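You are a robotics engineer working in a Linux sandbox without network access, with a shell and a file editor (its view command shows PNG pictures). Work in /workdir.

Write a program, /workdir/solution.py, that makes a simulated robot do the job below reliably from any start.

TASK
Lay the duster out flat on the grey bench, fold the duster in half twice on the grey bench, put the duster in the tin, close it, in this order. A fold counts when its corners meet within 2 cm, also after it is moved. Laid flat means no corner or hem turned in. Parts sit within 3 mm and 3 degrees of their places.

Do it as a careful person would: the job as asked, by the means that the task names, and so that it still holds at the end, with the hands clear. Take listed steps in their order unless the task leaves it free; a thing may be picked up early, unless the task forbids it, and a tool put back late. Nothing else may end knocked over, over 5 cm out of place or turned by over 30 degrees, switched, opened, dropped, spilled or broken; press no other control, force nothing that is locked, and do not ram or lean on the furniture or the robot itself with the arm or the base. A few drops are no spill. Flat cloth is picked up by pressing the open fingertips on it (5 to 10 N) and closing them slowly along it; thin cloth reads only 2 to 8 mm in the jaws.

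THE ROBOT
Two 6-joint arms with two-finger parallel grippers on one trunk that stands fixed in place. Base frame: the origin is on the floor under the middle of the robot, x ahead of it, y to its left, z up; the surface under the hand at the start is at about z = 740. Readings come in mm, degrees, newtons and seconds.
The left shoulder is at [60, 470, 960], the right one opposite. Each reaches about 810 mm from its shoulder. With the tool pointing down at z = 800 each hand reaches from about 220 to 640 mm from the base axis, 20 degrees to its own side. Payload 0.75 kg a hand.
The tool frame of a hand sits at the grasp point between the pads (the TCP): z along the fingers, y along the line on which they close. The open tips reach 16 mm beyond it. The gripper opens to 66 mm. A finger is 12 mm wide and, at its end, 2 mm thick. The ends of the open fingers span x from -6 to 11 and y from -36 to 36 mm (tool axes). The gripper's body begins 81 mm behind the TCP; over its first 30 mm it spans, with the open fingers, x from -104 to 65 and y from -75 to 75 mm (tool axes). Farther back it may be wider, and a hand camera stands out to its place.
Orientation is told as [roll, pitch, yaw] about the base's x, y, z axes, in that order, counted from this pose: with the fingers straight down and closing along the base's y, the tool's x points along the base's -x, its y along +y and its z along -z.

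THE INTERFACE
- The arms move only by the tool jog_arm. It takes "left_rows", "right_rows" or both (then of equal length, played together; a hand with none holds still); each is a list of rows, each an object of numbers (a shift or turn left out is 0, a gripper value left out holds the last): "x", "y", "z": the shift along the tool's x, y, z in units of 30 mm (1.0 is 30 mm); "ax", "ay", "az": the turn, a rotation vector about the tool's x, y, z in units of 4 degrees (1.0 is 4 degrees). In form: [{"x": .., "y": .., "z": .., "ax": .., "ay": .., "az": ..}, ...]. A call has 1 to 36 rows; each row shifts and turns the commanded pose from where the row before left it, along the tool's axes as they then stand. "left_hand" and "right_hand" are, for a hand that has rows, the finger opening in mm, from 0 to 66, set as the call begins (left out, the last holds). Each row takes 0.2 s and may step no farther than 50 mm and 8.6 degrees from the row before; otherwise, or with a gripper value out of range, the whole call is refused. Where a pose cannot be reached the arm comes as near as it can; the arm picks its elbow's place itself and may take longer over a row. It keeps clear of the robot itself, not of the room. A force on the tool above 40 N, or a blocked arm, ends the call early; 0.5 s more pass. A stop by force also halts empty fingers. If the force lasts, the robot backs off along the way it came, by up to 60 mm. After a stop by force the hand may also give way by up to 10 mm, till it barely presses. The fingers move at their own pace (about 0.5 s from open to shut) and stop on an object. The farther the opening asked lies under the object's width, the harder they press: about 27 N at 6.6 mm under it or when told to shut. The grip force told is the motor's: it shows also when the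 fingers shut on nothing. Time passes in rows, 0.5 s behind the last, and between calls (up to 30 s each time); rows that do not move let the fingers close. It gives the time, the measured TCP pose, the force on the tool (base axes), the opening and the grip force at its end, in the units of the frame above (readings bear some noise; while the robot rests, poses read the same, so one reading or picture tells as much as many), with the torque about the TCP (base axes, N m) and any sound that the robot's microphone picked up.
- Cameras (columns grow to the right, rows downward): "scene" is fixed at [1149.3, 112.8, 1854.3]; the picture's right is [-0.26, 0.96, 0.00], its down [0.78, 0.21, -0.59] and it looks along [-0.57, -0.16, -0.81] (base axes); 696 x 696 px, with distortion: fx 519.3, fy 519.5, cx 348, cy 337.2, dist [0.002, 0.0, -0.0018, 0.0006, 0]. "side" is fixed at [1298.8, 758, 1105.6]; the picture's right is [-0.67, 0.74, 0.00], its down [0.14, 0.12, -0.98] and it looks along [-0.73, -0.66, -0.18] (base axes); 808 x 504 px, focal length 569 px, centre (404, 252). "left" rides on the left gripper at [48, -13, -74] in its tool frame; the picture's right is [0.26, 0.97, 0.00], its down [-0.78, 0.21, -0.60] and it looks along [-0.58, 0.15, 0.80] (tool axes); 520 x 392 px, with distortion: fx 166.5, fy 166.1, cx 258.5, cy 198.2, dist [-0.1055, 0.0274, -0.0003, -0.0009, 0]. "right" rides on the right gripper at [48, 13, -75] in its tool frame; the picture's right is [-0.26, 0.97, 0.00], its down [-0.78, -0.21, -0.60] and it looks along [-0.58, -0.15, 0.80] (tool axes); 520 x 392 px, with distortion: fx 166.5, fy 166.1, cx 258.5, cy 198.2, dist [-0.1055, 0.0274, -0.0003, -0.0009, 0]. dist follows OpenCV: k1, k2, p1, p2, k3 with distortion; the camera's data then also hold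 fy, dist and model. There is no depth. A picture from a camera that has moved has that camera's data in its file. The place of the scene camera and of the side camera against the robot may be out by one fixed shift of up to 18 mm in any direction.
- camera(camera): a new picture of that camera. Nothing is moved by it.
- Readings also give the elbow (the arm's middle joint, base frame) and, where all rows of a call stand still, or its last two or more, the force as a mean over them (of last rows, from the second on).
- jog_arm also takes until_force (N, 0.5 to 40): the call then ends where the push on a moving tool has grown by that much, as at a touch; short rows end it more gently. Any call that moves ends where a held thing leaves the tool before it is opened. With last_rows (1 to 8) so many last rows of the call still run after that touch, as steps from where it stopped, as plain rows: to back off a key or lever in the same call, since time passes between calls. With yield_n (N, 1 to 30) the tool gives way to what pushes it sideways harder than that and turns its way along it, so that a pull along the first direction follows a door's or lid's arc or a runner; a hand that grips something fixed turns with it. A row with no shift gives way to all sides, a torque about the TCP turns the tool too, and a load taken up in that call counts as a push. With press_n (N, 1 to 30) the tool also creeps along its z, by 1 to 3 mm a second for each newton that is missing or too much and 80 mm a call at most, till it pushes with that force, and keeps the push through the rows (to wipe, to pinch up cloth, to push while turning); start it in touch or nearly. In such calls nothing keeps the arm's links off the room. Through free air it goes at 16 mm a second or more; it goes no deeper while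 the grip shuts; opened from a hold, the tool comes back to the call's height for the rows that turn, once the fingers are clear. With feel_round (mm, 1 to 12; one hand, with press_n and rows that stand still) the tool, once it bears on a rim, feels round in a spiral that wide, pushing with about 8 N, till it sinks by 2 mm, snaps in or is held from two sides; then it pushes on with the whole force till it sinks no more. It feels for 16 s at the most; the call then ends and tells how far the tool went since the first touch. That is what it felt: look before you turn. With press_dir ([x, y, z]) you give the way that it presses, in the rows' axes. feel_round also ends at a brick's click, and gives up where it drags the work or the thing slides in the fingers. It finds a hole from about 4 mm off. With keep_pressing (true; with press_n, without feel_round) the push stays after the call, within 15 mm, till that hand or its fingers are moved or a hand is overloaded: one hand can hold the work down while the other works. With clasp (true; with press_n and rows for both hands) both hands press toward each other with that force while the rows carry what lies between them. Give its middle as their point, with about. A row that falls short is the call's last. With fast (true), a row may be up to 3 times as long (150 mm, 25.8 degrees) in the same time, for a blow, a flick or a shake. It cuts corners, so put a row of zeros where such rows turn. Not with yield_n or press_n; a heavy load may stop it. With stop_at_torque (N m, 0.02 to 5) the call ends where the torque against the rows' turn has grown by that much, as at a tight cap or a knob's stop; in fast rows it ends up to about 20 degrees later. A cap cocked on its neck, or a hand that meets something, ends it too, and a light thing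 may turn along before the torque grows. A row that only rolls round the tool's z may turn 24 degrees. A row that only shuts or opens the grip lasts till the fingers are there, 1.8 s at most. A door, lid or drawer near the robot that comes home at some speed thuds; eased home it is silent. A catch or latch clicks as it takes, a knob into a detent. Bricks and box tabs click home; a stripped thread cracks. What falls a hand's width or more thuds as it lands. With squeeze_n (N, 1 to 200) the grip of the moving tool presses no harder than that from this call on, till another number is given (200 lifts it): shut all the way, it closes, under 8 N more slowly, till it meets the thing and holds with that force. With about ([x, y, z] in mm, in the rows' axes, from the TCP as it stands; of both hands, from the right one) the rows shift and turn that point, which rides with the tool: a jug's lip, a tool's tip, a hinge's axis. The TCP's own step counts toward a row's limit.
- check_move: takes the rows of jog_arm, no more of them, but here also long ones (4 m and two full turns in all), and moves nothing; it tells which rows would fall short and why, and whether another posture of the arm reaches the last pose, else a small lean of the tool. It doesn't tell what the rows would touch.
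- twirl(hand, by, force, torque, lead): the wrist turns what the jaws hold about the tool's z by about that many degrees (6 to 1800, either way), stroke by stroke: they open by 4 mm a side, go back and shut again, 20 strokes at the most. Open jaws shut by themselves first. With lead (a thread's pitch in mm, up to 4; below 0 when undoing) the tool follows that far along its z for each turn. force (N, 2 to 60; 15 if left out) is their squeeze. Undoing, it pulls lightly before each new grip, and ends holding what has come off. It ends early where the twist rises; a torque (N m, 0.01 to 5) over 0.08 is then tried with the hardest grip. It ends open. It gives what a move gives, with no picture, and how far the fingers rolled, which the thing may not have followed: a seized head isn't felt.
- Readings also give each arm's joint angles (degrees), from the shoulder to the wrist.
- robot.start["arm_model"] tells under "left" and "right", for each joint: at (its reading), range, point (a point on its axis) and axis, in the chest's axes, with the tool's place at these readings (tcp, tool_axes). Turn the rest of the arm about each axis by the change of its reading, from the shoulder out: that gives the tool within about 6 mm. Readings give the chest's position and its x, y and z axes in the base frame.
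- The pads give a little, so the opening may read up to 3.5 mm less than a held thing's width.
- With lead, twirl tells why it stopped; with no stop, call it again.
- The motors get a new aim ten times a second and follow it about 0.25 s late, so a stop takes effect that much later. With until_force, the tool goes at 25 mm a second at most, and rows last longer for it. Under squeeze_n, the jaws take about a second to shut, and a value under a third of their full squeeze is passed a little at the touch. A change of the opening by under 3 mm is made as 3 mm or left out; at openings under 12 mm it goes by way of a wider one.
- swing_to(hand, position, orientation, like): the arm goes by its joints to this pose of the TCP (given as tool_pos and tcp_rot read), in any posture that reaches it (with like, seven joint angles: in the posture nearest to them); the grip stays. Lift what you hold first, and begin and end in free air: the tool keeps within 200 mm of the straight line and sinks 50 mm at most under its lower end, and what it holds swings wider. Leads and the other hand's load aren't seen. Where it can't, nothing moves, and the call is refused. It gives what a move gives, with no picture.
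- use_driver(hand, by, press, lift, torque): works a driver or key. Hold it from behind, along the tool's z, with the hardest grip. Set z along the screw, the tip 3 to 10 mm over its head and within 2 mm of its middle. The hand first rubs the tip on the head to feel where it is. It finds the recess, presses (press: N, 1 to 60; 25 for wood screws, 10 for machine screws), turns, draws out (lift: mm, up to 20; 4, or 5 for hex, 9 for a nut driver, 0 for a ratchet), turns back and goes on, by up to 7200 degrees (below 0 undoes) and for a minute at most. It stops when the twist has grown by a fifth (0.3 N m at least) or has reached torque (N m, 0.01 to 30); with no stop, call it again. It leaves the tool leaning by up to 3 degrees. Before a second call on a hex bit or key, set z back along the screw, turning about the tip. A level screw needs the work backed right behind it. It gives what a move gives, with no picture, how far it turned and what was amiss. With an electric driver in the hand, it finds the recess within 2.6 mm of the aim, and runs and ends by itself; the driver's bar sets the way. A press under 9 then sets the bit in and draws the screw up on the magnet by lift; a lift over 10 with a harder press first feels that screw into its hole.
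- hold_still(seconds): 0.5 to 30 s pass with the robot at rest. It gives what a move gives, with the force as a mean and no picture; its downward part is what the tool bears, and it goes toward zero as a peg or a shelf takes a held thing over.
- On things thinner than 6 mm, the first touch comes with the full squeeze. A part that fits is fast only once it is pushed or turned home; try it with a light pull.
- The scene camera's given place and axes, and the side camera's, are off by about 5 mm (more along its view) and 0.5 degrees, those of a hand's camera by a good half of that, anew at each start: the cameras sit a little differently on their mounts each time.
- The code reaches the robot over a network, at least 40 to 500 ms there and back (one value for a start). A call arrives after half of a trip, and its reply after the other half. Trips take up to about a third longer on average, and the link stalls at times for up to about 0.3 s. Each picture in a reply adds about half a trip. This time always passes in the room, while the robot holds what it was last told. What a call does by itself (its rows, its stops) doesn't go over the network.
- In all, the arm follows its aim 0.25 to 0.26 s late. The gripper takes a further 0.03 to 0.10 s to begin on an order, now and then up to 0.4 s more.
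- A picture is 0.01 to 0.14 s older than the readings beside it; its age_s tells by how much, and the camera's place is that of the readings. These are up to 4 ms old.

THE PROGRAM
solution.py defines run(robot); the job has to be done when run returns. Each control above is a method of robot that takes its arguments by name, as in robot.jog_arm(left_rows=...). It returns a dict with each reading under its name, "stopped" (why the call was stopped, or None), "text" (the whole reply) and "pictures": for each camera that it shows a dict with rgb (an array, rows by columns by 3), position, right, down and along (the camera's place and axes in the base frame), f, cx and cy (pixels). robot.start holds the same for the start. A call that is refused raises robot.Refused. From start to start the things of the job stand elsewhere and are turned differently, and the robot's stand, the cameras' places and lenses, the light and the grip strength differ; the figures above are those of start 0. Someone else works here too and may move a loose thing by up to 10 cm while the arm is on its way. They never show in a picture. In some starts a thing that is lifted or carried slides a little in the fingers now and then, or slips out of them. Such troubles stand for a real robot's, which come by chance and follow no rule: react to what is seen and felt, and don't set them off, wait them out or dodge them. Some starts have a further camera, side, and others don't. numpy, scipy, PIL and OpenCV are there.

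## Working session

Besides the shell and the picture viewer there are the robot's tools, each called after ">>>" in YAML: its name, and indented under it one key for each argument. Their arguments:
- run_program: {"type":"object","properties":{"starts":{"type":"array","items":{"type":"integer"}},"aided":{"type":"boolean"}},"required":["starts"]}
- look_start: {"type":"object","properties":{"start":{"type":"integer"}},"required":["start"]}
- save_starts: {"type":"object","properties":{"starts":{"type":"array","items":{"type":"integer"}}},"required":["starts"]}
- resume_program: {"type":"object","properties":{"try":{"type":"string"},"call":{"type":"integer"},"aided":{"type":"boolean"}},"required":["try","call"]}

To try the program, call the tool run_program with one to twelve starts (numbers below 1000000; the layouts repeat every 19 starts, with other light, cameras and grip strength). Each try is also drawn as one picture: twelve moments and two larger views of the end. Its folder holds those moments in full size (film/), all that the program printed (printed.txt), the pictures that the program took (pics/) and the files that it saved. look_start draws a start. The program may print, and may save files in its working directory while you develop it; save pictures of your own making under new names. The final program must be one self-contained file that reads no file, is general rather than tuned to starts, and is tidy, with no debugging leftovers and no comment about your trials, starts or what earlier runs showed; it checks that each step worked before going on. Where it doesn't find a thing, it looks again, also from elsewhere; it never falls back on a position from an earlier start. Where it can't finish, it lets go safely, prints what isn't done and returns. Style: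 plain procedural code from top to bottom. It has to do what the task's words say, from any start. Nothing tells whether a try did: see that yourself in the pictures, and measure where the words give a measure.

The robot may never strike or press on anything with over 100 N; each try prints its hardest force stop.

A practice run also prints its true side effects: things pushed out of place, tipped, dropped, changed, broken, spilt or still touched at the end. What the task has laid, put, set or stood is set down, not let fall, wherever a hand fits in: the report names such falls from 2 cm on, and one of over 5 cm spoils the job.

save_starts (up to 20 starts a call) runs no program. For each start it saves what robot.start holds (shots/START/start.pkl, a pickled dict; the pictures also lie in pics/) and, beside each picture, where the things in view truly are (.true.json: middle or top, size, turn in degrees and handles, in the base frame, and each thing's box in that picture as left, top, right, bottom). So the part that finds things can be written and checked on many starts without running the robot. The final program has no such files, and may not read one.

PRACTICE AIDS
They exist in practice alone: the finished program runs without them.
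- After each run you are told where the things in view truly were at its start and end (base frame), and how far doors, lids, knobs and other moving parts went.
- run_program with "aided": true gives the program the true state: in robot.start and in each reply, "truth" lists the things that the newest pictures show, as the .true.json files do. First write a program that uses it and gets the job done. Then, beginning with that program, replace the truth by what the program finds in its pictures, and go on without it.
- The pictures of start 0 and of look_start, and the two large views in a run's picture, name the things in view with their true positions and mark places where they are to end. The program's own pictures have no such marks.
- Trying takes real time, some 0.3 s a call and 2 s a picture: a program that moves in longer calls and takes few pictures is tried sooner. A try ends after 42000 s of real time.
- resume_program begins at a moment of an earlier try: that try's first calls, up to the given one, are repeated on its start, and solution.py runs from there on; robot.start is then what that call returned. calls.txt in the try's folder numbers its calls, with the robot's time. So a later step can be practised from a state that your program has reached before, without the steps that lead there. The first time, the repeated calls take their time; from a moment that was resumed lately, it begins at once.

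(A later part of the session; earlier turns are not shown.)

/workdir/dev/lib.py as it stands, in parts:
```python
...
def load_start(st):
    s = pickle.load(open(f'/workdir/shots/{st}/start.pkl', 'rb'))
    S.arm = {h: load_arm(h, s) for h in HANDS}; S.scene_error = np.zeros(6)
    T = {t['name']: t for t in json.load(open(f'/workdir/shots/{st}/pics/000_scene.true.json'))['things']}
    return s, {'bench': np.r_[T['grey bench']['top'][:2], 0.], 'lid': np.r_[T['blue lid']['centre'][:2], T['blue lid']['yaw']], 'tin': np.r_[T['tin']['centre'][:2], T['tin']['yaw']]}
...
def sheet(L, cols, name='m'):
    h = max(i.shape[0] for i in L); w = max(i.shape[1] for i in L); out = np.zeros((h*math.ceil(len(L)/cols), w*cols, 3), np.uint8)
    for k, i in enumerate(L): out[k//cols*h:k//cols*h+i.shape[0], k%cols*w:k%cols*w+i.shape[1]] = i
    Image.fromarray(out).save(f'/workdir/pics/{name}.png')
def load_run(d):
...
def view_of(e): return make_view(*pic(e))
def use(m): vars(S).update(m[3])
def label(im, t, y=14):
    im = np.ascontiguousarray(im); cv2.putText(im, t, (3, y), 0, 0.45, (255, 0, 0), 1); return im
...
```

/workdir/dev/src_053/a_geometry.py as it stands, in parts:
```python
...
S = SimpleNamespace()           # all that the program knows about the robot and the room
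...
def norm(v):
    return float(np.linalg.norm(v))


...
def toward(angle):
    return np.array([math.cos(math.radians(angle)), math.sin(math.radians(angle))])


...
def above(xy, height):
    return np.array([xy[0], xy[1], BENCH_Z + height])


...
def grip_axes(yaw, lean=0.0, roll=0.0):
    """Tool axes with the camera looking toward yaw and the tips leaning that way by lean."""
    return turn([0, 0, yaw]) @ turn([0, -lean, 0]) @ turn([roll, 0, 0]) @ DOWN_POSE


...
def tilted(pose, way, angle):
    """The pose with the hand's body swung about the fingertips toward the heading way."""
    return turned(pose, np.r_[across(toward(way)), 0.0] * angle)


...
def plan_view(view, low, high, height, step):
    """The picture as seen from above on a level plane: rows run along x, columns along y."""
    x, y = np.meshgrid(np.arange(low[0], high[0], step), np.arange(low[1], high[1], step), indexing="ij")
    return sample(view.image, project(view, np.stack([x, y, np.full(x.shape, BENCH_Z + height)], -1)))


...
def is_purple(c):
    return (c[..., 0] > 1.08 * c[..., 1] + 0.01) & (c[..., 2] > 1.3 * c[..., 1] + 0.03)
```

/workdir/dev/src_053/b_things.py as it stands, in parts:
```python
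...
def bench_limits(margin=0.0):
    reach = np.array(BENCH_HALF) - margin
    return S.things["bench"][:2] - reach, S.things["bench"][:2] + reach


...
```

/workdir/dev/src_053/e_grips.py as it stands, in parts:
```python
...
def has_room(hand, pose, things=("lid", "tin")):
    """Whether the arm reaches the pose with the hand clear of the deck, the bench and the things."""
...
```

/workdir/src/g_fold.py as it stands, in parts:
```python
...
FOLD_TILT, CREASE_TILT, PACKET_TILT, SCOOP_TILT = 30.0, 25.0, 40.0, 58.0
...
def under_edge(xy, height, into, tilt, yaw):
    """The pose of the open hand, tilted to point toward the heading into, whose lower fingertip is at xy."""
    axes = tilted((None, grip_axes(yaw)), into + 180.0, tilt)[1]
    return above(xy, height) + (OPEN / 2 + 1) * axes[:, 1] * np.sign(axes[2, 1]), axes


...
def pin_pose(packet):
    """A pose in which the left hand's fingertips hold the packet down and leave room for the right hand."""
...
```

```bash
cd /workdir; cat > dev/t55.py <<'E'
exec(open('/workdir/dev/lib.py').read())
L=[]
for a in sys.argv[2:]:
    run,n=a.split(':'); n=int(n); log=load_run(run)
    m=[e for e in log if e[0]=='mark' and e[1]<=n][-1]; use(m)
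    e=[e for e in log if e[0]=='call' and e[1]==n][0]; v=view_of(e)
    C=np.array(m[4]['duster']['own_corners']); c=np.median(C,0)[:2]
    low=c-[135,135]; plan=plan_view(v,low,low+160,4.0,0.5)
    g=plan[...,2]+plan[...,0]; med=np.median(g[is_purple(plan)])
    im=np.clip((cv2.GaussianBlur(g,(0,0),1.0)/med-0.7)/0.55*255,0,255).astype(np.uint8); im=np.dstack([im]*3)[::-1,::-1].copy()
    D=np.linalg.norm(C[:,None]-C[None],axis=2).max()
    L.append(label(im,f'{a} {D:.0f}'))
sheet(L,int(sys.argv[1]))
E
python3 dev/t55.py 4 048_start40:194 051_start47:308 054_start69:200 054_start59:269 048_start33:383 048_start34:431 048_start35:278 048_start42:441 050_start40:206 051_start49:468 051_start54:181 051_start44:548
```

```text
(no output)
```

View /workdir/pics/m.png

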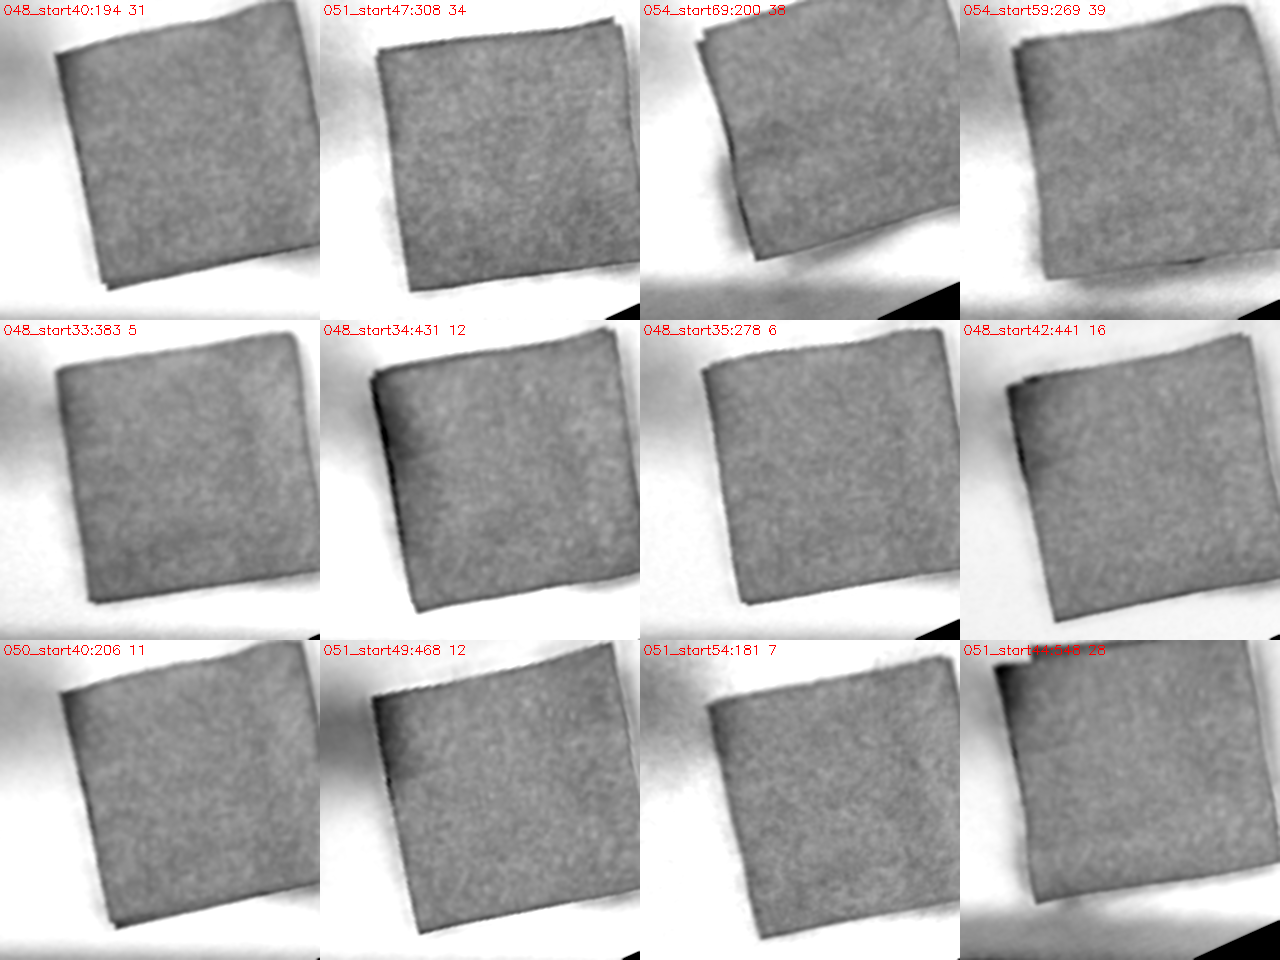

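```bash
cd /workdir; cat > dev/t56.py <<'E'
import pickle,glob,sys,numpy as np
np.set_printoptions(precision=0, suppress=True, linewidth=220)
for run in sys.argv[1:]:
  for d in sorted(glob.glob(f'/workdir/runs/{run}*')):
    try: log=pickle.load(open(d+'/log.pkl','rb'))
    except Exception: continue
    st={}; on=False
    for e in log:
        if e[0]=='mark' and 'duster' in e[4]:
            C=np.array(e[4]['duster']['own_corners'])-[0,0,740]
            if e[2] in('flat','strip','ridge','fold2'): st[e[2]]=C
            if e[2]=='fold2': on=True
            elif on and e[2]=='see' :
                on=False
                if 'ridge' not in st: continue
                R=st['ridge']; o=np.argsort(R[:,1]); lead=sorted(o[:2],key=lambda i:-R[i,2]); trail=sorted(o[2:],key=lambda i:-R[i,2]); k=lead+trail
                D=np.linalg.norm(C[:,None]-C[None],axis=2).max()
                off=C[k]-np.median(C,0)
                print(d.split('/')[-1].ljust(13),f'{D:3.0f}','flat z',st['flat'][k,2] if 'flat' in st else '','strip z',R[k,2],'top-bot',(R[k[0]]-R[k[1]])[:2],(R[k[2]]-R[k[3]])[:2],'grip z',st['fold2'][k,2],'| off',*off[:,:2],'z',C[k,2])
E
python3 dev/t56.py 03 04 05
```

```text
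032_start10    15 flat z [1. 8. 1. 1.] strip z [2. 1. 2. 1.] top-bot [1. 0.] [ 4. -1.] grip z [1. 1. 2. 1.] | off [ 7. -9.] [ 0. -1.] [0. 1.] [-2.  3.] z [1. 2. 4. 3.]
032_start2     11 flat z [1. 1. 1. 1.] strip z [2. 1. 1. 1.] top-bot [ 6. -3.] [ 6. -3.] grip z [2. 1. 1. 1.] | off [-6. -0.] [-2.  0.] [ 6. -2.] [2. 2.] z [1. 2. 3. 3.]
032_start6     13 flat z [1. 5. 1. 1.] strip z [2. 1. 1. 1.] top-bot [3. 0.] [ 3. -2.] grip z [1. 1. 1. 1.] | off [ 1. -9.] [-1.  0.] [2. 0.] [-2.  4.] z [1. 1. 3. 2.]
032_start8     67 flat z [1. 1. 6. 1.] strip z [2. 1. 6. 1.] top-bot [0. 0.] [6. 1.] grip z [2. 1. 7. 3.] | off [ 22. -26.] [ 14. -14.] [-14.  14.] [-26.  22.] z [2. 1. 4. 1.]
035_start12   148 flat z [1. 1. 1. 1.] strip z [1. 1. 1. 1.] top-bot [-8. -8.] [ 8. -1.] grip z [1. 1. 2. 1.] | off [  2. -78.] [  2. -69.] [-2. 69.] [-2. 70.] z [1. 1. 2. 1.]
035_start14   151 flat z [1. 1. 1. 1.] strip z [1. 1. 1. 1.] top-bot [ 0. -4.] [ 4. -2.] grip z [2. 1. 1. 1.] | off [  2. -76.] [  2. -74.] [-2. 74.] [-2. 74.] z [2. 1. 1. 1.]
035_start14   158 flat z [1. 1. 1. 1.] strip z [2. 1. 2. 1.] top-bot [-1.  1.] [-5. -2.] grip z [2. 1. 2. 1.] | off [  2. -78.] [  2. -80.] [-9. 78.] [-2. 78.] z [2. 1. 2. 1.]
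035_start17   160 flat z [1. 1. 1. 3.] strip z [1. 1. 3. 1.] top-bot [-1. -1.] [ 7. -3.] grip z [1. 1. 4. 1.] | off [ -3. -76.] [ -6. -79.] [ 4. 76.] [ 3. 81.] z [1. 1. 4. 1.]
035_start17   167 flat z [1. 8. 1. 2.] strip z [1. 1. 2. 1.] top-bot [ 3. -4.] [-1. -3.] grip z [1. 1. 2. 1.] | off [ -4. -83.] [ -4. -76.] [ 4. 76.] [ 4. 84.] z [1. 1. 2. 1.]
035_start18   166 flat z [1. 1. 1. 1.] strip z [1. 1. 1. 1.] top-bot [-7. -7.] [-1. -3.] grip z [1. 2. 1. 1.] | off [  2. -84.] [  0. -82.] [-0. 82.] [-2. 82.] z [1. 2. 1. 1.]
035_start9     14 flat z [3. 1. 1. 1.] strip z [1. 1. 3. 1.] top-bot [-1. -2.] [ 3. -8.] grip z [2. 1. 2. 1.] | off [ -0. -10.] [0. 4.] [ 2. -4.] [-0.  4.] z [1. 1. 4. 2.]
037_start0     12 flat z [3. 1. 1. 1.] strip z [4. 1. 2. 1.] top-bot [2. 3.] [5. 0.] grip z [4. 1. 2. 1.] | off [ -0. -10.] [2. 0.] [-0. -0.] [0. 2.] z [1. 2. 3. 2.]
037_start13    12 flat z [1. 1. 1. 1.] strip z [1. 1. 2. 1.] top-bot [-10.  -2.] [ 1. -4.] grip z [1. 1. 2. 1.] | off [0. 0.] [ 6. -6.] [-0. -0.] [-2.  4.] z [1. 1. 3. 2.]
037_start16    12 flat z [1. 1. 1. 1.] strip z [2. 1. 2. 1.] top-bot [7. 8.] [1. 5.] grip z [2. 1. 2. 1.] | off [ 2. -8.] [-0.  4.] [ 0. -2.] [-4.  2.] z [1. 2. 3. 3.]
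037_start6      9 flat z [1. 2. 1. 1.] strip z [2. 1. 2. 1.] top-bot [ 0. -1.] [ 2. -4.] grip z [2. 1. 1. 1.] | off [ 2. -6.] [-3.  2.] [ 1. -2.] [-1.  2.] z [1. 1. 3. 2.]
037_start8     83 flat z [1. 1. 1. 1.] strip z [2. 1. 1. 1.] top-bot [2. 1.] [ 2. -2.] grip z [2. 1. 2. 1.] | off [-34.  -8.] [-26.  32.] [ 44. -14.] [26.  8.] z [0. 2. 1. 1.]
038_start11    46 flat z [1. 1. 1. 1.] strip z [1. 1. 2. 1.] top-bot [-13.  -4.] [1. 1.] grip z [1. 1. 2. 1.] | off [-11.   4.] [ 19. -31.] [ 2. -4.] [-2.  5.] z [1. 3. 2. 1.]
038_start14    55 flat z [1. 1. 5. 1.] strip z [1. 1. 1. 1.] top-bot [-43.  -2.] [-40.  -4.] grip z [1. 1. 1. 1.] | off [-10.  -7.] [ 34. -11.] [ 6. 11.] [-6.  7.] z [24.  9. 19. 42.]
038_start18   125 flat z [2. 1. 1. 1.] strip z [1. 1. 2. 1.] top-bot [10. -9.] [ 5. -8.] grip z [1. 1. 2. 1.] | off [-24.   6.] [-42. -68.] [48. -6.] [24. 38.] z [2. 1. 2. 1.]
038_start2     13 flat z [1. 1. 1. 1.] strip z [2. 1. 2. 1.] top-bot [2. 6.] [3. 4.] grip z [2. 1. 2. 1.] | off [  2. -10.] [0. 2.] [ 0. -2.] [-3.  2.] z [1. 2. 3. 3.]
038_start4     18 flat z [1. 1. 1. 5.] strip z [1. 1. 3. 1.] top-bot [-7. -1.] [2. 0.] grip z [1. 2. 3. 1.] | off [-6.  4.] [-1. -4.] [10. -4.] [1. 8.] z [1. 1. 4. 3.]
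038_start7      8 flat z [7. 1. 1. 1.] strip z [1. 1. 2. 1.] top-bot [-6. -3.] [3. 1.] grip z [1. 1. 2. 1.] | off [0. 1.] [-0. -1.] [ 6. -3.] [-2.  1.] z [2. 1. 3. 3.]
039_start21    10 flat z [1. 6. 1. 1.] strip z [2. 1. 1. 1.] top-bot [11. -1.] [-12.  -2.] grip z [2. 1. 1. 1.] | off [ 6. -4.] [-2.  0.] [-2.  2.] [ 2. -0.] z [1. 2. 2. 3.]
039_start25    16 flat z [4. 1. 1. 1.] strip z [7. 1. 1. 1.] top-bot [1. 1.] [ 1. -1.] grip z [3. 2. 1. 2.] | off [  0. -11.] [-6.  4.] [-0.  3.] [ 0. -3.] z [1. 1. 2. 3.]
039_start27    51 flat z [1. 1. 1. 1.] strip z [1. 1. 1. 1.] top-bot [ 0. -3.] [-5. -2.] grip z [1. 2. 1. 1.] | off [ 0. -2.] [ 36. -29.] [-4.  2.] [-0.  3.] z [1. 0. 1. 2.]
039_start29    22 flat z [3. 1. 1. 1.] strip z [4. 1. 1. 1.] top-bot [ 8. -1.] [ 5. -2.] grip z [4. 1. 1. 1.] | off [  0. -18.] [-8.  2.] [ 4. -2.] [-0.  2.] z [1. 1. 2. 1.]
039_start30    19 flat z [1. 1. 3. 1.] strip z [1. 1. 4. 1.] top-bot [ 8. -2.] [ 7. -4.] grip z [4. 1. 4. 1.] | off [  0. -14.] [-2. -0.] [2. 0.] [-0.  4.] z [1. 1. 5. 1.]
046_start22    21 flat z  strip z [1. 1. 3. 3.] top-bot [ 5. -1.] [ 1. -5.] grip z [2. 1. 3. 3.] | off [-0. -4.] [-8.  4.] [ 8. -8.] [0. 7.] z [1. 1. 5. 5.]
047_start22    14 flat z  strip z [1. 1. 3. 3.] top-bot [ 5. -1.] [ 1. -5.] grip z [2. 1. 3. 2.] | off [ -2. -10.] [-9.  2.] [ 2. -2.] [2. 2.] z [1. 1. 5. 5.]
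048_start31    14 flat z [1. 1. 1. 1.] strip z [3. 1. 2. 1.] top-bot [-1. 19.] [ -1. -14.] grip z [3. 1. 2. 1.] | off [ 0. -8.] [0. 6.] [ 2. -6.] [-1.  6.] z [1. 1. 3. 2.]
048_start33     5 flat z [1. 1. 1. 1.] strip z [1. 1. 2. 1.] top-bot [-8. -3.] [0. 2.] grip z [1. 1. 1. 1.] | off [0. 0.] [-2.  0.] [ 2. -3.] [-0.  1.] z [2. 1. 4. 2.]
048_start34    12 flat z [2. 1. 2. 1.] strip z [6. 1. 4. 3.] top-bot [-3.  0.] [ 0. -2.] grip z [5. 1. 4. 4.] | off [ 5. -4.] [3. 2.] [-4. -2.] [-3.  2.] z [1. 1. 8. 6.]
048_start35     6 flat z [1. 1. 1. 1.] strip z [1. 1. 2. 1.] top-bot [-3. -1.] [2. 3.] grip z [1. 2. 1. 1.] | off [-0.  2.] [-2. -1.] [ 2. -3.] [0. 1.] z [2. 1. 3. 3.]
048_start38    13 flat z [ 4. 12.  1.  1.] strip z [6. 1. 1. 1.] top-bot [ 1. -3.] [ 2. -3.] grip z [7. 1. 1. 1.] | off [-10.  -4.] [-0. -1.] [0. 4.] [2. 1.] z [1. 2. 3. 3.]
048_start40    31 flat z [1. 1. 1. 1.] strip z [1. 1. 4. 1.] top-bot [-9. -3.] [ 0. -2.] grip z [1. 1. 2. 1.] | off [-0.  4.] [-16. -21.] [ 2. -4.] [0. 5.] z [1. 0. 4. 1.]
048_start42    16 flat z [1. 2. 8. 8.] strip z [ 1.  1. 10.  1.] top-bot [ 1. -3.] [-4. -4.] grip z [1. 1. 9. 1.] | off [ 6. -6.] [-1.  1.] [-3. -1.] [1. 2.] z [ 1.  1. 13.  2.]
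049_start32    18 flat z  strip z [1. 1. 5. 1.] top-bot [-3. -1.] [ 4. -4.] grip z [1. 1. 6. 1.] | off [0. 1.] [  8. -12.] [ 0. -1.] [-2.  3.] z [1. 1. 7. 2.]
051_start43   131 flat z [1. 1. 1. 2.] strip z [1. 1. 2. 1.] top-bot [-6. -2.] [ -7. -28.] grip z [4. 1. 1. 1.] | off [ 21. -36.] [-21.  18.] [ 79. -18.] [-38.  38.] z [ 1.  1.  1. 12.]
051_start44    28 flat z [1. 1. 5. 1.] strip z [5. 4. 6. 1.] top-bot [6. 2.] [ 6. -3.] grip z [6. 5. 6. 1.] | off [16. -4.] [-11.  -5.] [0. 4.] [0. 8.] z [ 1.  0. 22. 19.]
051_start47    34 flat z [1. 5. 1. 1.] strip z [3. 1. 2. 1.] top-bot [1. 0.] [0. 1.] grip z [3. 1. 2. 1.] | off [-14. -28.] [2. 1.] [ 0. -1.] [-0.  2.] z [0. 2. 4. 2.]
051_start49    12 flat z [1. 1. 1. 4.] strip z [2. 2. 2. 1.] top-bot [-3. -3.] [ 1. -2.] grip z [1. 1. 3. 1.] | off [  3. -10.] [-1. -0.] [0. 0.] [0. 2.] z [1. 1. 5. 2.]
051_start54     7 flat z [1. 1. 1. 1.] strip z [2. 1. 2. 1.] top-bot [-1.  5.] [1. 3.] grip z [2. 1. 1. 1.] | off [ 1. -4.] [-1.  4.] [ 2. -2.] [-3.  2.] z [1. 2. 3. 3.]
054_start107   52 flat z [ 1.  1. 10.  1.] strip z [2. 1. 8. 1.] top-bot [0. 3.] [-3.  8.] grip z [1. 1. 1. 1.] | off [27. 12.] [7. 8.] [-17.  -8.] [ -7. -26.] z [ 1.  1. 21.  0.]
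054_start111   48 flat z [1. 1. 3. 1.] strip z [2. 1. 4. 1.] top-bot [ 8. 14.] [ -4. -19.] grip z [3. 1. 3. 1.] | off [  7. -10.] [-7. 10.] [ 22. -22.] [-12.  12.] z [1. 1. 7. 1.]
054_start59     7 flat z [3. 1. 1. 1.] strip z [6. 1. 1. 1.] top-bot [0. 6.] [ 1. -3.] grip z [7. 1. 1. 1.] | off [ 0. -4.] [-0.  2.] [-4.  2.] [ 0. -2.] z [1. 2. 2. 3.]
054_start69    38 flat z [2. 1. 1. 1.] strip z [4. 1. 2. 1.] top-bot [5. 2.] [0. 1.] grip z [3. 1. 1. 1.] | off [-14. -32.] [-2.  2.] [ 8. -2.] [2. 2.] z [0. 1. 2. 1.]
054_start78    13 flat z [2. 1. 1. 1.] strip z [3. 1. 1. 1.] top-bot [-3. -7.] [ 1. -1.] grip z [3. 1. 1. 1.] | off [4. 0.] [ 8. -0.] [-4. -0.] [-6.  0.] z [1. 1. 3. 2.]
```

```bash
cd /workdir; grep -l "OFF CENTRE" runs/054*/printed.txt; cat > dev/t57.py <<'E'
import pickle,glob,sys,numpy as np
np.set_printoptions(precision=0, suppress=True, linewidth=220)
for run in sys.argv[1:]:
  for d in sorted(glob.glob(f'/workdir/runs/{run}*')):
    log=pickle.load(open(d+'/log.pkl','rb')); k=None
    for e in log:
        if e[0]=='mark' and e[2]=='ridge':
            R=np.array(e[4]['duster']['own_corners']); o=np.argsort(R[:,1]); k=sorted(o[:2],key=lambda i:-R[i,2])+sorted(o[2:],key=lambda i:-R[i,2])[::-1]
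        if e[0]=='note' and e[2][0]=='trail' and e[2][1]=='left' and k is not None:
            c,s=np.cos(np.radians(10)),np.sin(np.radians(10)); M=np.array([[c,s,0],[-s,c,0],[0,0,1]])
            print(d[-8:],e[1],e[2][2],e[2][3],*(e[2][4][k]@M.T))
E
python3 dev/t57.py 054_start69 054_start59 054_start78
```

```text
runs/054_start107/printed.txt
runs/054_start116/printed.txt
runs/054_start126/printed.txt
runs/054_start78/printed.txt
_start69 183 1 [270. 305. 139.] [ 36. -15.  30.] [46.  1. 25.] [51. 10. 29.] [59. 12. 36.]
_start69 185 2 [269. 308. 118.] [ 34. -10.   6.] [43.  4.  2.] [46. 10.  5.] [57. 13. 14.]
_start69 187 3 [286. 212.  86.] [27. 32.  1.] [52. 66.  1.] [54. 66.  2.] [62. 60.  5.]
_start69 189 4 [293. 182.  66.] [27. 45.  1.] [50. 79.  1.] [54. 80.  2.] [60. 76.  2.]
_start69 191 5 [295. 155.  32.] [31. 70.  0.] [ 50. 105.   1.] [ 54. 106.   1.] [ 59. 102.   2.]
_start69 193 6 [301. 136.  11.] [28. 81.  0.] [ 46. 113.   1.] [ 49. 114.   1.] [ 55. 111.   2.]
_start59 216 1 [271. 306. 138.] [ 53. -16.  35.] [60.  2. 32.] [61.  6. 39.] [57.  4. 32.]
_start59 218 2 [270. 308. 117.] [ 51. -12.  12.] [59.  7. 11.] [60. 10. 18.] [57.  8. 11.]
_start59 220 3 [287. 211.  89.] [62. 39.  1.] [64. 52.  1.] [66. 47.  3.] [61. 54.  1.]
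_start59 222 4 [291. 183.  66.] [65. 60.  1.] [66. 68.  2.] [67. 64.  2.] [62. 70.  2.]
_start59 224 5 [298. 155.  31.] [64. 89.  1.] [63. 98.  1.] [65. 94.  3.] [59. 99.  2.]
_start59 226 6 [300. 134.  12.] [65. 97.  1.] [ 65. 102.   2.] [65. 97.  3.] [ 61. 103.   2.]
_start78 296 1 [290. 307. 137.] [54. -3. 60.] [60.  9. 63.] [48. 24. 63.] [49. 25. 67.]
_start78 298 2 [289. 313. 120.] [55.  4. 42.] [60. 17. 46.] [48. 29. 47.] [50. 30. 52.]
_start78 300 3 [304. 217.  86.] [55.  6.  8.] [62. 20. 13.] [49. 35. 16.] [51. 36. 21.]
_start78 302 4 [312. 184.  65.] [59. 38.  1.] [63. 40.  1.] [50. 45.  1.] [52. 44.  5.]
_start78 304 5 [318. 158.  32.] [60. 69.  1.] [63. 69.  2.] [50. 75.  2.] [52. 72.  3.]
_start78 306 6 [318. 139.  13.] [59. 82.  1.] [62. 80.  1.] [50. 82.  2.] [54. 77.  3.]
```

```bash
cd /workdir; cat src/b_things.py | sed -n 1,75p; cat > dev/t58.py <<'E'
exec(open('/workdir/dev/lib.py').read())
L=[]
for st in range(19):
    s,T=load_start(st); S.things=T
    names=[t['name'] for t in json.load(open(f'/workdir/shots/{st}/pics/000_scene.true.json'))['things']]
    b=[t for t in json.load(open(f'/workdir/shots/{st}/pics/000_scene.true.json'))['things'] if t['name']=='grey bench'][0]
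    print(st,bench_limits(),T['lid'],b.get('yaw'),[n for n in names if n not in('grey bench','blue lid','tin','duster')])
    L.append(cv2.resize(s['pictures']['scene']['rgb'],(320,320)))
sheet(L[:12],4); print(b)
E
python3 dev/t58.py
cat > dev/t59.py <<'E'
import pickle,glob,collections,re
c=collections.Counter(); carried=0
for d in sorted(glob.glob('/workdir/runs/0[2-5]*')):
    try: log=pickle.load(open(d+'/log.pkl','rb'))
    except Exception: continue
    last=None
    for e in log:
        if e[0]!='call' or 'time' not in e[4]: continue
        s=e[4].get('stopped')
        if s:
            c[re.sub(r'[\d.]+','N',s)[:70]]+=1
            if 'force' not in s: print(d[-11:],e[1],s[:90],last and [last[h+'_finger_gap'] for h in('left','right')],[e[4][h+'_finger_gap'] for h in('left','right')],[round(e[4][h+'_tool_pos'][2]-756) for h in('left','right')])
        if last and any(1.2<last[h+'_finger_gap']<15 and 1.2<e[4][h+'_finger_gap']<15 and e[4][h+'_tool_pos'][2]>790 for h in('left','right')): carried+=e[4]['time']-last['time']
        last=e[4]
print(c,carried)
E
python3 dev/t59.py | tail -40
```

```text
# ---------------------------------------------------------------- finding the bench, the lid and the tin

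def square_corners(thing, half):
    a, b = half * toward(thing[2]), half * toward(thing[2] + 90)
    return thing[:2] + np.array([a + b, b - a, -a - b, a - b])


def bench_limits(margin=0.0):
    reach = np.array(BENCH_HALF) - margin
    return S.things["bench"][:2] - reach, S.things["bench"][:2] + reach


def find_bench(view):
    """The bench's (x, y, yaw): the place where grey lies inside its outline and none outside."""
    step, low = 4.0, np.array([0.0, -900.0])
    plan = plan_view(view, low, (1100.0, 900.0), 0.0, step)
    other = is_blue(plan) | (is_dark(plan) & (plan.max(-1) > 0))
    evidence = is_grey(plan, 0.7).astype(np.float32) - other
    inside = np.full([int(2 * half / step) - 10 for half in BENCH_HALF], 0.03, np.float32)
    shape = np.pad(np.pad(inside, 5, constant_values=1), 5, constant_values=-1)
    match = cv2.matchTemplate(evidence.astype(np.float32), shape, cv2.TM_CCORR)
    best = np.array(np.unravel_index(match.argmax(), match.shape))
    return np.r_[low + step * (best + (np.array(shape.shape) - 1) / 2), 0.0]


def match_polygons(evidence, polygons, step):
    """For each place, the mean evidence inside the polygons (mm round it) less that in a band round them."""
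    radius = int(190 / step)
    mask = np.zeros((2 * radius + 1,) * 2, np.uint8)
    for polygon in polygons:
        cv2.fillPoly(mask, [np.round((polygon[:, ::-1] / step + radius) * 16).astype(np.int32)], 1, shift=4)
    band = cv2.dilate(mask, np.ones((7, 7), np.uint8)) - mask
    shape = (mask / mask.sum() - band / band.sum()).astype(np.float32)
    return cv2.matchTemplate(np.pad(evidence.astype(np.float32), radius), shape, cv2.TM_CCORR)


def best_square(match_at, low, step):
    """Score and (x, y, yaw) of the best match over all turns of a square."""
    best = -np.inf, None
    for yaw in np.arange(-45.0, 45.0, 3.0):
        match = match_at(yaw)
        if match.max() > best[0]:
            best = match.max(), np.r_[low + step * np.array(np.unravel_index(match.argmax(), match.shape)), yaw]
    return best


def find_lid(view, height=LID_TOP):
    low, high = bench_limits(5.0)
    blue = is_blue(plan_view(view, low, high, height, 3.0))
    score, lid = best_square(
        lambda yaw: match_polygons(blue, [square_corners(np.array([0, 0, yaw]), LID_HALF)], 3.0), low, 3.0)
    return lid if score > 0.5 else None


def find_tin(view):
    """Looks for the tin's sharp rim and its four walls, which are darker than the bench."""
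    low, high = bench_limits(5.0)
    plan = plan_view(view, low, high, TIN_HEIGHT, 3.0)
    light = plan.mean(-1)
    other = cv2.dilate((is_blue(plan) | is_purple(plan) | (plan.max(-1) < 0.27)).astype(np.uint8), np.ones((3, 3)))
    shade = np.clip(1 - light / cv2.dilate(cv2.blur(light, (3, 3)), np.ones((25, 25))).clip(0.5), 0, 0.5)
    sharp = np.clip(cv2.morphologyEx(light, cv2.MORPH_GRADIENT, np.ones((3, 3))), 0, 0.25)
    shade, sharp = np.where(other, 0.05, shade), np.where(other, 0.03, sharp)
    score, tin = 0.0, (low + high) / 2
    for _ in range(2):
        lean = (view.place[:2] - tin[:2]) * TIN_HEIGHT / (view.place[2] - BENCH_Z)

        def match_at(yaw):
            rim = square_corners(np.array([0, 0, yaw]), TIN_INSIDE + 2)
            edges = [rim[[i - 1, i]] for i in range(4)]
            walls = [np.vstack([edge, edge[::-1] + lean]) for edge in edges]
            return match_polygons(shade, walls, 3.0) + 2 * match_polygons(sharp, edges, 3.0)

        score, tin = best_square(match_at, low, 3.0)
0 (array([ 188., -632.]), array([872., 552.])) [447. 228. -44.] -90.0 ['box']
1 (array([ 138., -532.]), array([822., 652.])) [442. 387. -81.] -90.0 ['box']
2 (array([ 138., -582.]), array([822., 602.])) [428. 247. -46.] -90.0 ['box']
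3 (array([ 188., -532.]), array([872., 652.])) [444. 279. 154.] -90.0 ['box']
4 (array([ 188., -632.]), array([872., 552.])) [468. 207. 161.] -90.0 ['box']
5 (array([ 238., -532.]), array([922., 652.])) [586. 414. 135.] -90.0 ['box']
6 (array([ 188., -632.]), array([872., 552.])) [432. 176. -83.] -90.0 ['box']
7 (array([ 138., -582.]), array([822., 602.])) [297. 244. 171.] -90.0 ['box']
8 (array([ 188., -582.]), array([872., 602.])) [415. 270. 126.] -90.0 ['box']
9 (array([ 188., -632.]), array([872., 552.])) [424. 225.  33.] -90.0 ['box']
10 (array([ 188., -632.]), array([872., 552.])) [511. 324. 135.] -90.0 ['box']
11 (array([ 188., -532.]), array([872., 652.])) [515. 325. 143.] -90.0 ['box']
12 (array([ 138., -682.]), array([822., 502.])) [486. 170. 112.] -90.0 ['box']
13 (array([ 138., -582.]), array([822., 602.])) [282. 264. -85.] -90.0 ['box']
14 (array([ 188., -632.]), array([872., 552.])) [503. 197. -12.] -90.0 ['box']
15 (array([ 138., -582.]), array([822., 602.])) [342. 263. -39.] -90.0 ['box']
16 (array([ 138., -632.]), array([822., 552.])) [ 297.  186. -141.] -90.0 ['box']
17 (array([ 238., -532.]), array([922., 652.])) [524. 327. -71.] -90.0 ['box']
18 (array([ 138., -682.]), array([822., 502.])) [382. 136.  98.] -90.0 ['box']
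{'name': 'grey bench', 'top': [480.0, -90.0, 740.0], 'size': [1180.0, 680.0], 'yaw': -90.0}
051_start51 51 stopped in row 1 (right hand): the held thing left the tool; the commanded pose is now the [24.6, 24.3] [14.7, 15.4] [4, 3]
051_start51 412 stopped in row 1 (right hand): the held thing left the tool; the commanded pose is now the [14.7, 13.4] [6.7, 6.7] [4, 4]
051_start51 454 stopped in row 1 (right hand): the held thing left the tool; the commanded pose is now the [15.0, 13.8] [7.0, 6.4] [4, 2]
051_start51 491 stopped in row 1 (left hand): the held thing left the tool; the commanded pose is now the  [33.3, 34.6] [23.4, 23.7] [5, 2]
051_start51 492 stopped in row 1 (right hand): the held thing left the tool; the commanded pose is now the [23.4, 23.7] [15.0, 14.7] [5, 4]
051_start51 493 stopped in row 1 (right hand): the held thing left the tool; the commanded pose is now the [15.0, 14.7] [6.1, 6.4] [5, 4]
051_start51 502 stopped in row 1 (right hand): the held thing left the tool; the commanded pose is now the [1.9, 23.0] [1.9, 15.4] [23, 4]
051_start51 631 stopped in row 1 (left hand): the held thing left the tool; the commanded pose is now the  [14.7, 14.1] [7.4, 7.0] [3, 5]
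051_start52 73 stopped in row 1 (right hand): the held thing left the tool; the commanded pose is now the [65.9, 14.8] [65.9, 10.8] [262, 3]
051_start52 93 stopped in row 1 (right hand): the held thing left the tool; the commanded pose is now the [32.4, 34.2] [22.7, 24.8] [5, 4]
051_start52 105 stopped in row 1 (right hand): the held thing left the tool; the commanded pose is now the [2.5, 23.0] [2.5, 15.5] [12, 4]
051_start52 186 stopped in row 1 (left hand): the held thing left the tool; the commanded pose is now the  [13.7, 15.1] [6.5, 6.5] [5, 3]
051_start52 267 stopped in row 1 (right hand): the held thing left the tool; the commanded pose is now the [14.4, 14.8] [4.3, 6.5] [3, 3]
051_start52 637 stopped in row 1 (right hand): the held thing left the tool; the commanded pose is now the [13.7, 13.3] [7.2, 6.5] [3, 3]
051_start53 53 stopped in row 1 (left hand): the held thing left the tool; the commanded pose is now the  [22.8, 22.3] [14.9, 16.3] [1, 0]
051_start53 244 stopped in row 1 (left hand): the held thing left the tool; the commanded pose is now the  [13.9, 14.4] [5.8, 6.2] [1, 0]
051_start53 512 stopped in row 1 (right hand): the held thing left the tool; the commanded pose is now the [55.9, 55.7] [43.7, 42.7] [1, 0]
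051_start53 516 stopped in row 1 (right hand): the held thing left the tool; the commanded pose is now the [14.2, 15.8] [11.0, 5.5] [1, 0]
051_start53 641 stopped in row 1 (right hand): the held thing left the tool; the commanded pose is now the [14.9, 15.1] [1.9, 10.3] [1, 0]
051_start54 54 stopped in row 1 (left hand): the held thing left the tool; the commanded pose is now the  [13.6, 16.9] [7.4, 3.9] [2, 2]
54_start107 64 stopped in row 1 (left hand): the held thing left the tool; the commanded pose is now the  [23.1, 22.6] [15.4, 16.6] [2, 2]
54_start107 65 stopped in row 1 (right hand): the held thing left the tool; the commanded pose is now the [15.4, 16.6] [6.1, 6.1] [2, 3]
54_start107 277 stopped in row 1 (right hand): the held thing left the tool; the commanded pose is now the [23.6, 24.1] [13.5, 14.5] [3, 1]
54_start111 51 stopped in row 1 (right hand): the held thing left the tool; the commanded pose is now the [32.6, 34.1] [22.8, 22.6] [4, 1]
54_start116 57 stopped in row 1 (right hand): the held thing left the tool; the commanded pose is now the [13.7, 13.6] [7.3, 7.7] [2, 3]
54_start116 284 stopped in row 1 (left hand): the held thing left the tool; the commanded pose is now the  [14.1, 15.0] [7.1, 6.7] [2, 2]
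54_start126 55 stopped in row 1 (right hand): the held thing left the tool; the commanded pose is now the [24.1, 22.4] [14.8, 13.4] [2, 2]
54_start126 121 stopped in row 1 (right hand): the held thing left the tool; the commanded pose is now the [14.3, 14.0] [7.3, 6.4] [2, 2]
054_start59 52 stopped in row 1 (left hand): the held thing left the tool; the commanded pose is now the  [16.6, 14.8] [6.4, 2.2] [2, 2]
054_start59 139 stopped in row 1 (left hand): the held thing left the tool; the commanded pose is now the  [13.2, 14.0] [6.8, 7.8] [1, 2]
054_start59 317 stopped in row 8 (left hand): the held thing left the tool; the commanded pose is now the  [29.2, 65.6] [0.0, 65.6] [36, 264]
054_start69 61 stopped in row 1 (left hand): the held thing left the tool; the commanded pose is now the  [23.2, 23.6] [13.8, 15.1] [1, 2]
054_start69 62 stopped in row 1 (right hand): the held thing left the tool; the commanded pose is now the [13.8, 15.1] [7.6, 7.6] [2, 2]
054_start88 55 stopped in row 1 (left hand): the held thing left the tool; the commanded pose is now the  [13.7, 16.3] [7.6, 13.9] [1, 2]
054_start88 299 stopped in row 1 (left hand): the held thing left the tool; the commanded pose is now the  [13.9, 12.9] [6.3, 6.7] [1, 3]
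054_start88 343 stopped in row 1 (left hand): the held thing left the tool; the commanded pose is now the  [14.2, 15.0] [7.6, 6.5] [1, 1]
054_start92 55 stopped in row 1 (left hand): the held thing left the tool; the commanded pose is now the  [22.7, 24.2] [15.4, 15.0] [2, 1]
054_start97 56 stopped in row 1 (left hand): the held thing left the tool; the commanded pose is now the  [14.5, 13.8] [10.9, 7.0] [1, 2]
054_start97 211 stopped in row 1 (left hand): the held thing left the tool; the commanded pose is now the  [14.5, 14.1] [7.3, 6.8] [2, 2]
Counter({'stopped in row N (left hand): the held thing left the tool; the comman': 234, 'stopped in row N (right hand): the held thing left the tool; the comma': 204, 'stopped in row N (left hand): the arm was blocked (hand on the other a': 39, 'stopped in row N (right hand): the arm was blocked (hand on the other ': 12, 'stopped in row N (left hand): the force on the tool passed its limit a': 7, 'stopped in row N (right hand): the force on the tool passed its limit ': 4, "stopped in row N (left hand): the arm was blocked (hand on the robot's": 1, 'stopped in row N (left hand): the arm was blocked (arm near the other ': 1}) 8712.2
```

View /workdir/pics/m.png

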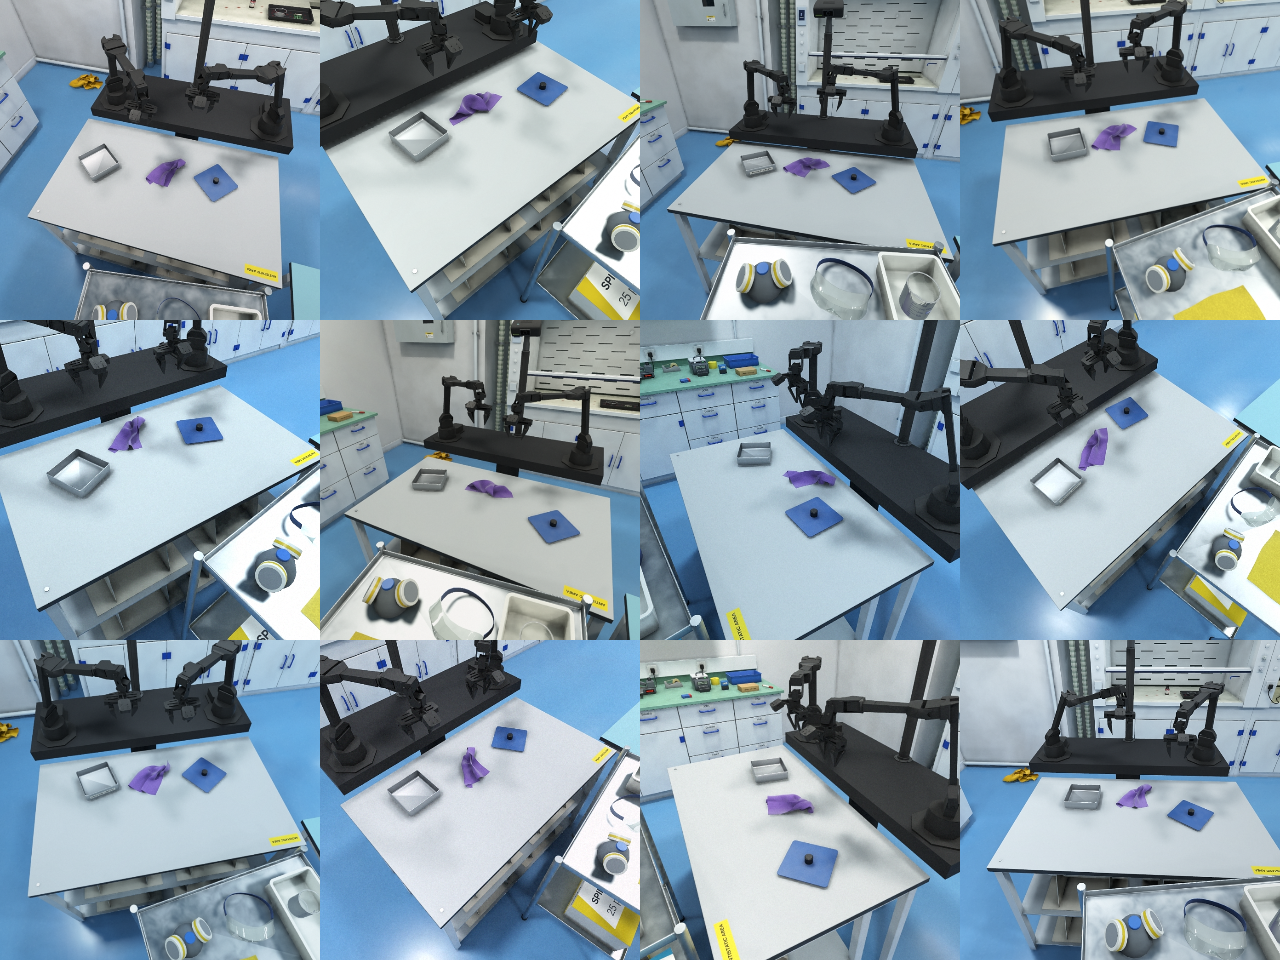

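```bash
cd /workdir; python3 dev/t59.py | awk '{print}' | python3 -c "
import sys,re
for l in sys.stdin:
    m=re.search(r'\((left|right) hand\): the held.*\[([\d.]+), ([\d.]+)\] \[([\d.]+), ([\d.]+)\] \[(-?\d+), (-?\d+)\]',l)
    if m:
        k=m[1]=='right'
        if int(m[6+k])>22: print(l[:22],m[1],m[2+k],m[4+k],m[6+k])
"
cat > dev/t60.py <<'E'
exec(open('/workdir/dev/lib.py').read())
s,T=load_start(0); S.things=T
for x in (280,300,320,350):
  for tilt in (0,20,40):
    print(x,tilt,' | '.join(''.join('#' if has_room('left',tilted((above((x,y),h),grip_axes(0)),270,tilt),()) else '.' for y in range(120,741,20)) for h in (15,60,135)))
print(S.arm['left'].limits)
E
python3 dev/t60.py
```

```text
/032_start9 63 stopped left 1.3 0.0 251
035_start13 378 stoppe right 6.8 0.0 69
/035_start5 178 stoppe right 6.7 0.0 258
/038_start2 208 stoppe left 29.3 0.0 34
039_start21 333 stoppe left 29.0 0.0 35
039_start24 236 stoppe left 1.7 0.0 43
048_start34 58 stopped right 13.5 0.0 206
048_start35 332 stoppe right 29.1 0.0 69
054_start59 317 stoppe left 29.2 0.0 36
280 0 ################################ | ################################ | ################################
280 20 ################################ | ################################ | ################################
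280 40 ################################ | ################################ | ################################
300 0 ################################ | ################################ | ################################
300 20 ################################ | ################################ | ################################
300 40 ################################ | ################################ | ################################
320 0 ################################ | ################################ | ################################
320 20 ################################ | ################################ | ################################
320 40 ################################ | ################################ | ################################
350 0 ################################ | ################################ | ################################
350 20 ################################ | ################################ | ################################
350 40 ################################ | ################################ | ################################
[[-175.  175.]
 [-104.   70.]
 [   2.  178.]
 [-175.  175.]
 [-105.  126.]
 [-175.  175.]]
```

```bash
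cd /workdir; cp -r src dev/src_054; cat > dev/t60.py <<'E'
exec(open('/workdir/dev/lib.py').read())
for st in (0,1,5):
  s,T=load_start(st); S.things=T; S.things['lid']=np.array([520,425,0.])
  print(st,T['tin'])
  for x in (280,300,320,340):
    out=[]
    for into in (80,90,100):
        line=''
        for y in range(75,216,10):
            place=np.array([x,y]); ok=all(has_room("right",under_edge(place + depth * toward(into), 0.0, into, SCOOP_TILT, into - 90)) for depth in (-15.0,30.0))
            try: pin_pose(np.r_[place+61*toward(into),into,122,122]); p=True
            except OutOfReach: p=False
            line+='#' if ok and p else 'r' if ok else 'l' if p else '.'
        out.append(line)
    print(x,*out)
E
python3 dev/t60.py; for r in 048_start40 051_start47 054_start69; do python3 - <<E
import pickle,numpy as np
log=pickle.load(open('/workdir/runs/$r/log.pkl','rb'))
for e in log:
    if e[0]=='mark' and e[2] in('fold2','packet'): print('$r',e[1],e[2],{k:np.round(v) for k,v in e[3]['things'].items()},[c[4]['time'] for c in log if c[0]=='call' and c[1]<=e[1] and 'time' in c[4]][-1], np.round(e[4]['duster']['centre']) if 'centre' in e[4]['duster'] else '')
E
done; cat dev/x1.py; cat dev/resume.py
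```

```text
0 [ 499. -421.   51.]
280 lllllllllllllll ##########lllll #########llllll
300 lllllllllllllll #########llllll ########lllllll
320 lllllll##llllll ########lllllll ######lllllllll
340 lll#####lllllll #######llllllll #####llllllllll
1 [ 355. -218.  -82.]
280 lllllllllllllll ##########lllll #########llllll
300 lllllllllllllll #########llllll ########lllllll
320 lllllll##llllll ########lllllll #######llllllll
340 lll#####lllllll #######llllllll #####llllllllll
5 [ 511. -316.   20.]
280 lllllllllllllll ##########lllll #########llllll
300 lllllllllllllll #########llllll ########lllllll
320 lllllll##llllll ########lllllll #######llllllll
340 llll####lllllll #######llllllll #####llllllllll
048_start40 183 fold2 {'bench': array([481.,   2.,  -1.]), 'lid': array([427., 421.,   0.]), 'tin': array([ 402., -309.,   34.])} 243.6 [375.  42. 748.]
048_start40 194 packet {'bench': array([481.,   2.,  -1.]), 'lid': array([427., 421.,   0.]), 'tin': array([ 402., -309.,   34.])} 265.3 [299. 182. 743.]
051_start47 296 fold2 {'bench': array([526., -43.,  -0.]), 'lid': array([449., 420.,  -0.]), 'tin': array([ 372., -368.,   -0.])} 431.2 [369.  45. 748.]
051_start47 308 packet {'bench': array([526., -43.,  -0.]), 'lid': array([449., 420.,  -0.]), 'tin': array([ 372., -368.,   -0.])} 456.2 [302. 176. 743.]
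054_start69 180 fold2 {'bench': array([487., -92.,  -0.]), 'lid': array([450., 400.,   0.]), 'tin': array([ 410., -458.,  -22.])} 238.6 [363.  42. 748.]
054_start69 200 packet {'bench': array([487., -92.,  -0.]), 'lid': array([450., 400.,   0.]), 'tin': array([ 410., -458.,  -22.])} 264.9 [298. 181. 746.]
VERBOSE = True
LIMIT = 1e9
import os
def body(robot):
    global ASIDE
    resumed(robot); R = np.random.default_rng(int.from_bytes(os.urandom(4), 'big'))
    depth, ASIDE = R.uniform(-2.5, 2.5), R.uniform(-4, 4)
    print('depth', round(depth, 1), 'aside', round(ASIDE, 1), _time.strftime('%H:%M:%S'))
    pose = pinch_crease(np.array([396.0, 40.7, -0.4, 119.0, 243.0]), depth)
    if pose is not None:
        inward = unit(-pose[1][:2, 0]); hand = 'left'
        move({hand: [(pose[0] + np.r_[a * inward, h], aim_of(hand)[1]) for a, h in RIDGE[:-2]]}, 10.0); shot('drawn')
def run(robot): dev_run(robot, body)
# usage: resume.py run:call ... > dev/blobs.py
exec(open('/workdir/dev/lib.py').read())
import base64, zlib
print('BLOBS = [')
for a in sys.argv[1:]:
    run, n = a.split(':'); n = int(n); log = load_run(run)
    m = [e for e in log if e[0] == 'mark' and e[1] == n][-1]; t = ([0] + [e[4]['time'] for e in log if e[0] == 'call' and e[1] <= n and 'time' in e[4]])[-1]
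    key = m[4]['duster']['own_corners'] if m[4] and 'duster' in m[4] else None
    print(f' ({key}, {t}, {n}, {a!r}, {base64.b64encode(zlib.compress(pickle.dumps(m[3]))).decode()!r}),')
print(']')
print('''def resumed(robot):
    D = robot.truth.get('duster')
    key, t, n, name, blob = min(BLOBS, key=lambda b: norm(np.array(b[0]) - D['own_corners'])) if D and len(BLOBS) > 1 else BLOBS[0]
    restore(robot, blob); robot.n = n; S.reply = {'time': t}; print('resumed', name); mark('cal'); return name''')
```

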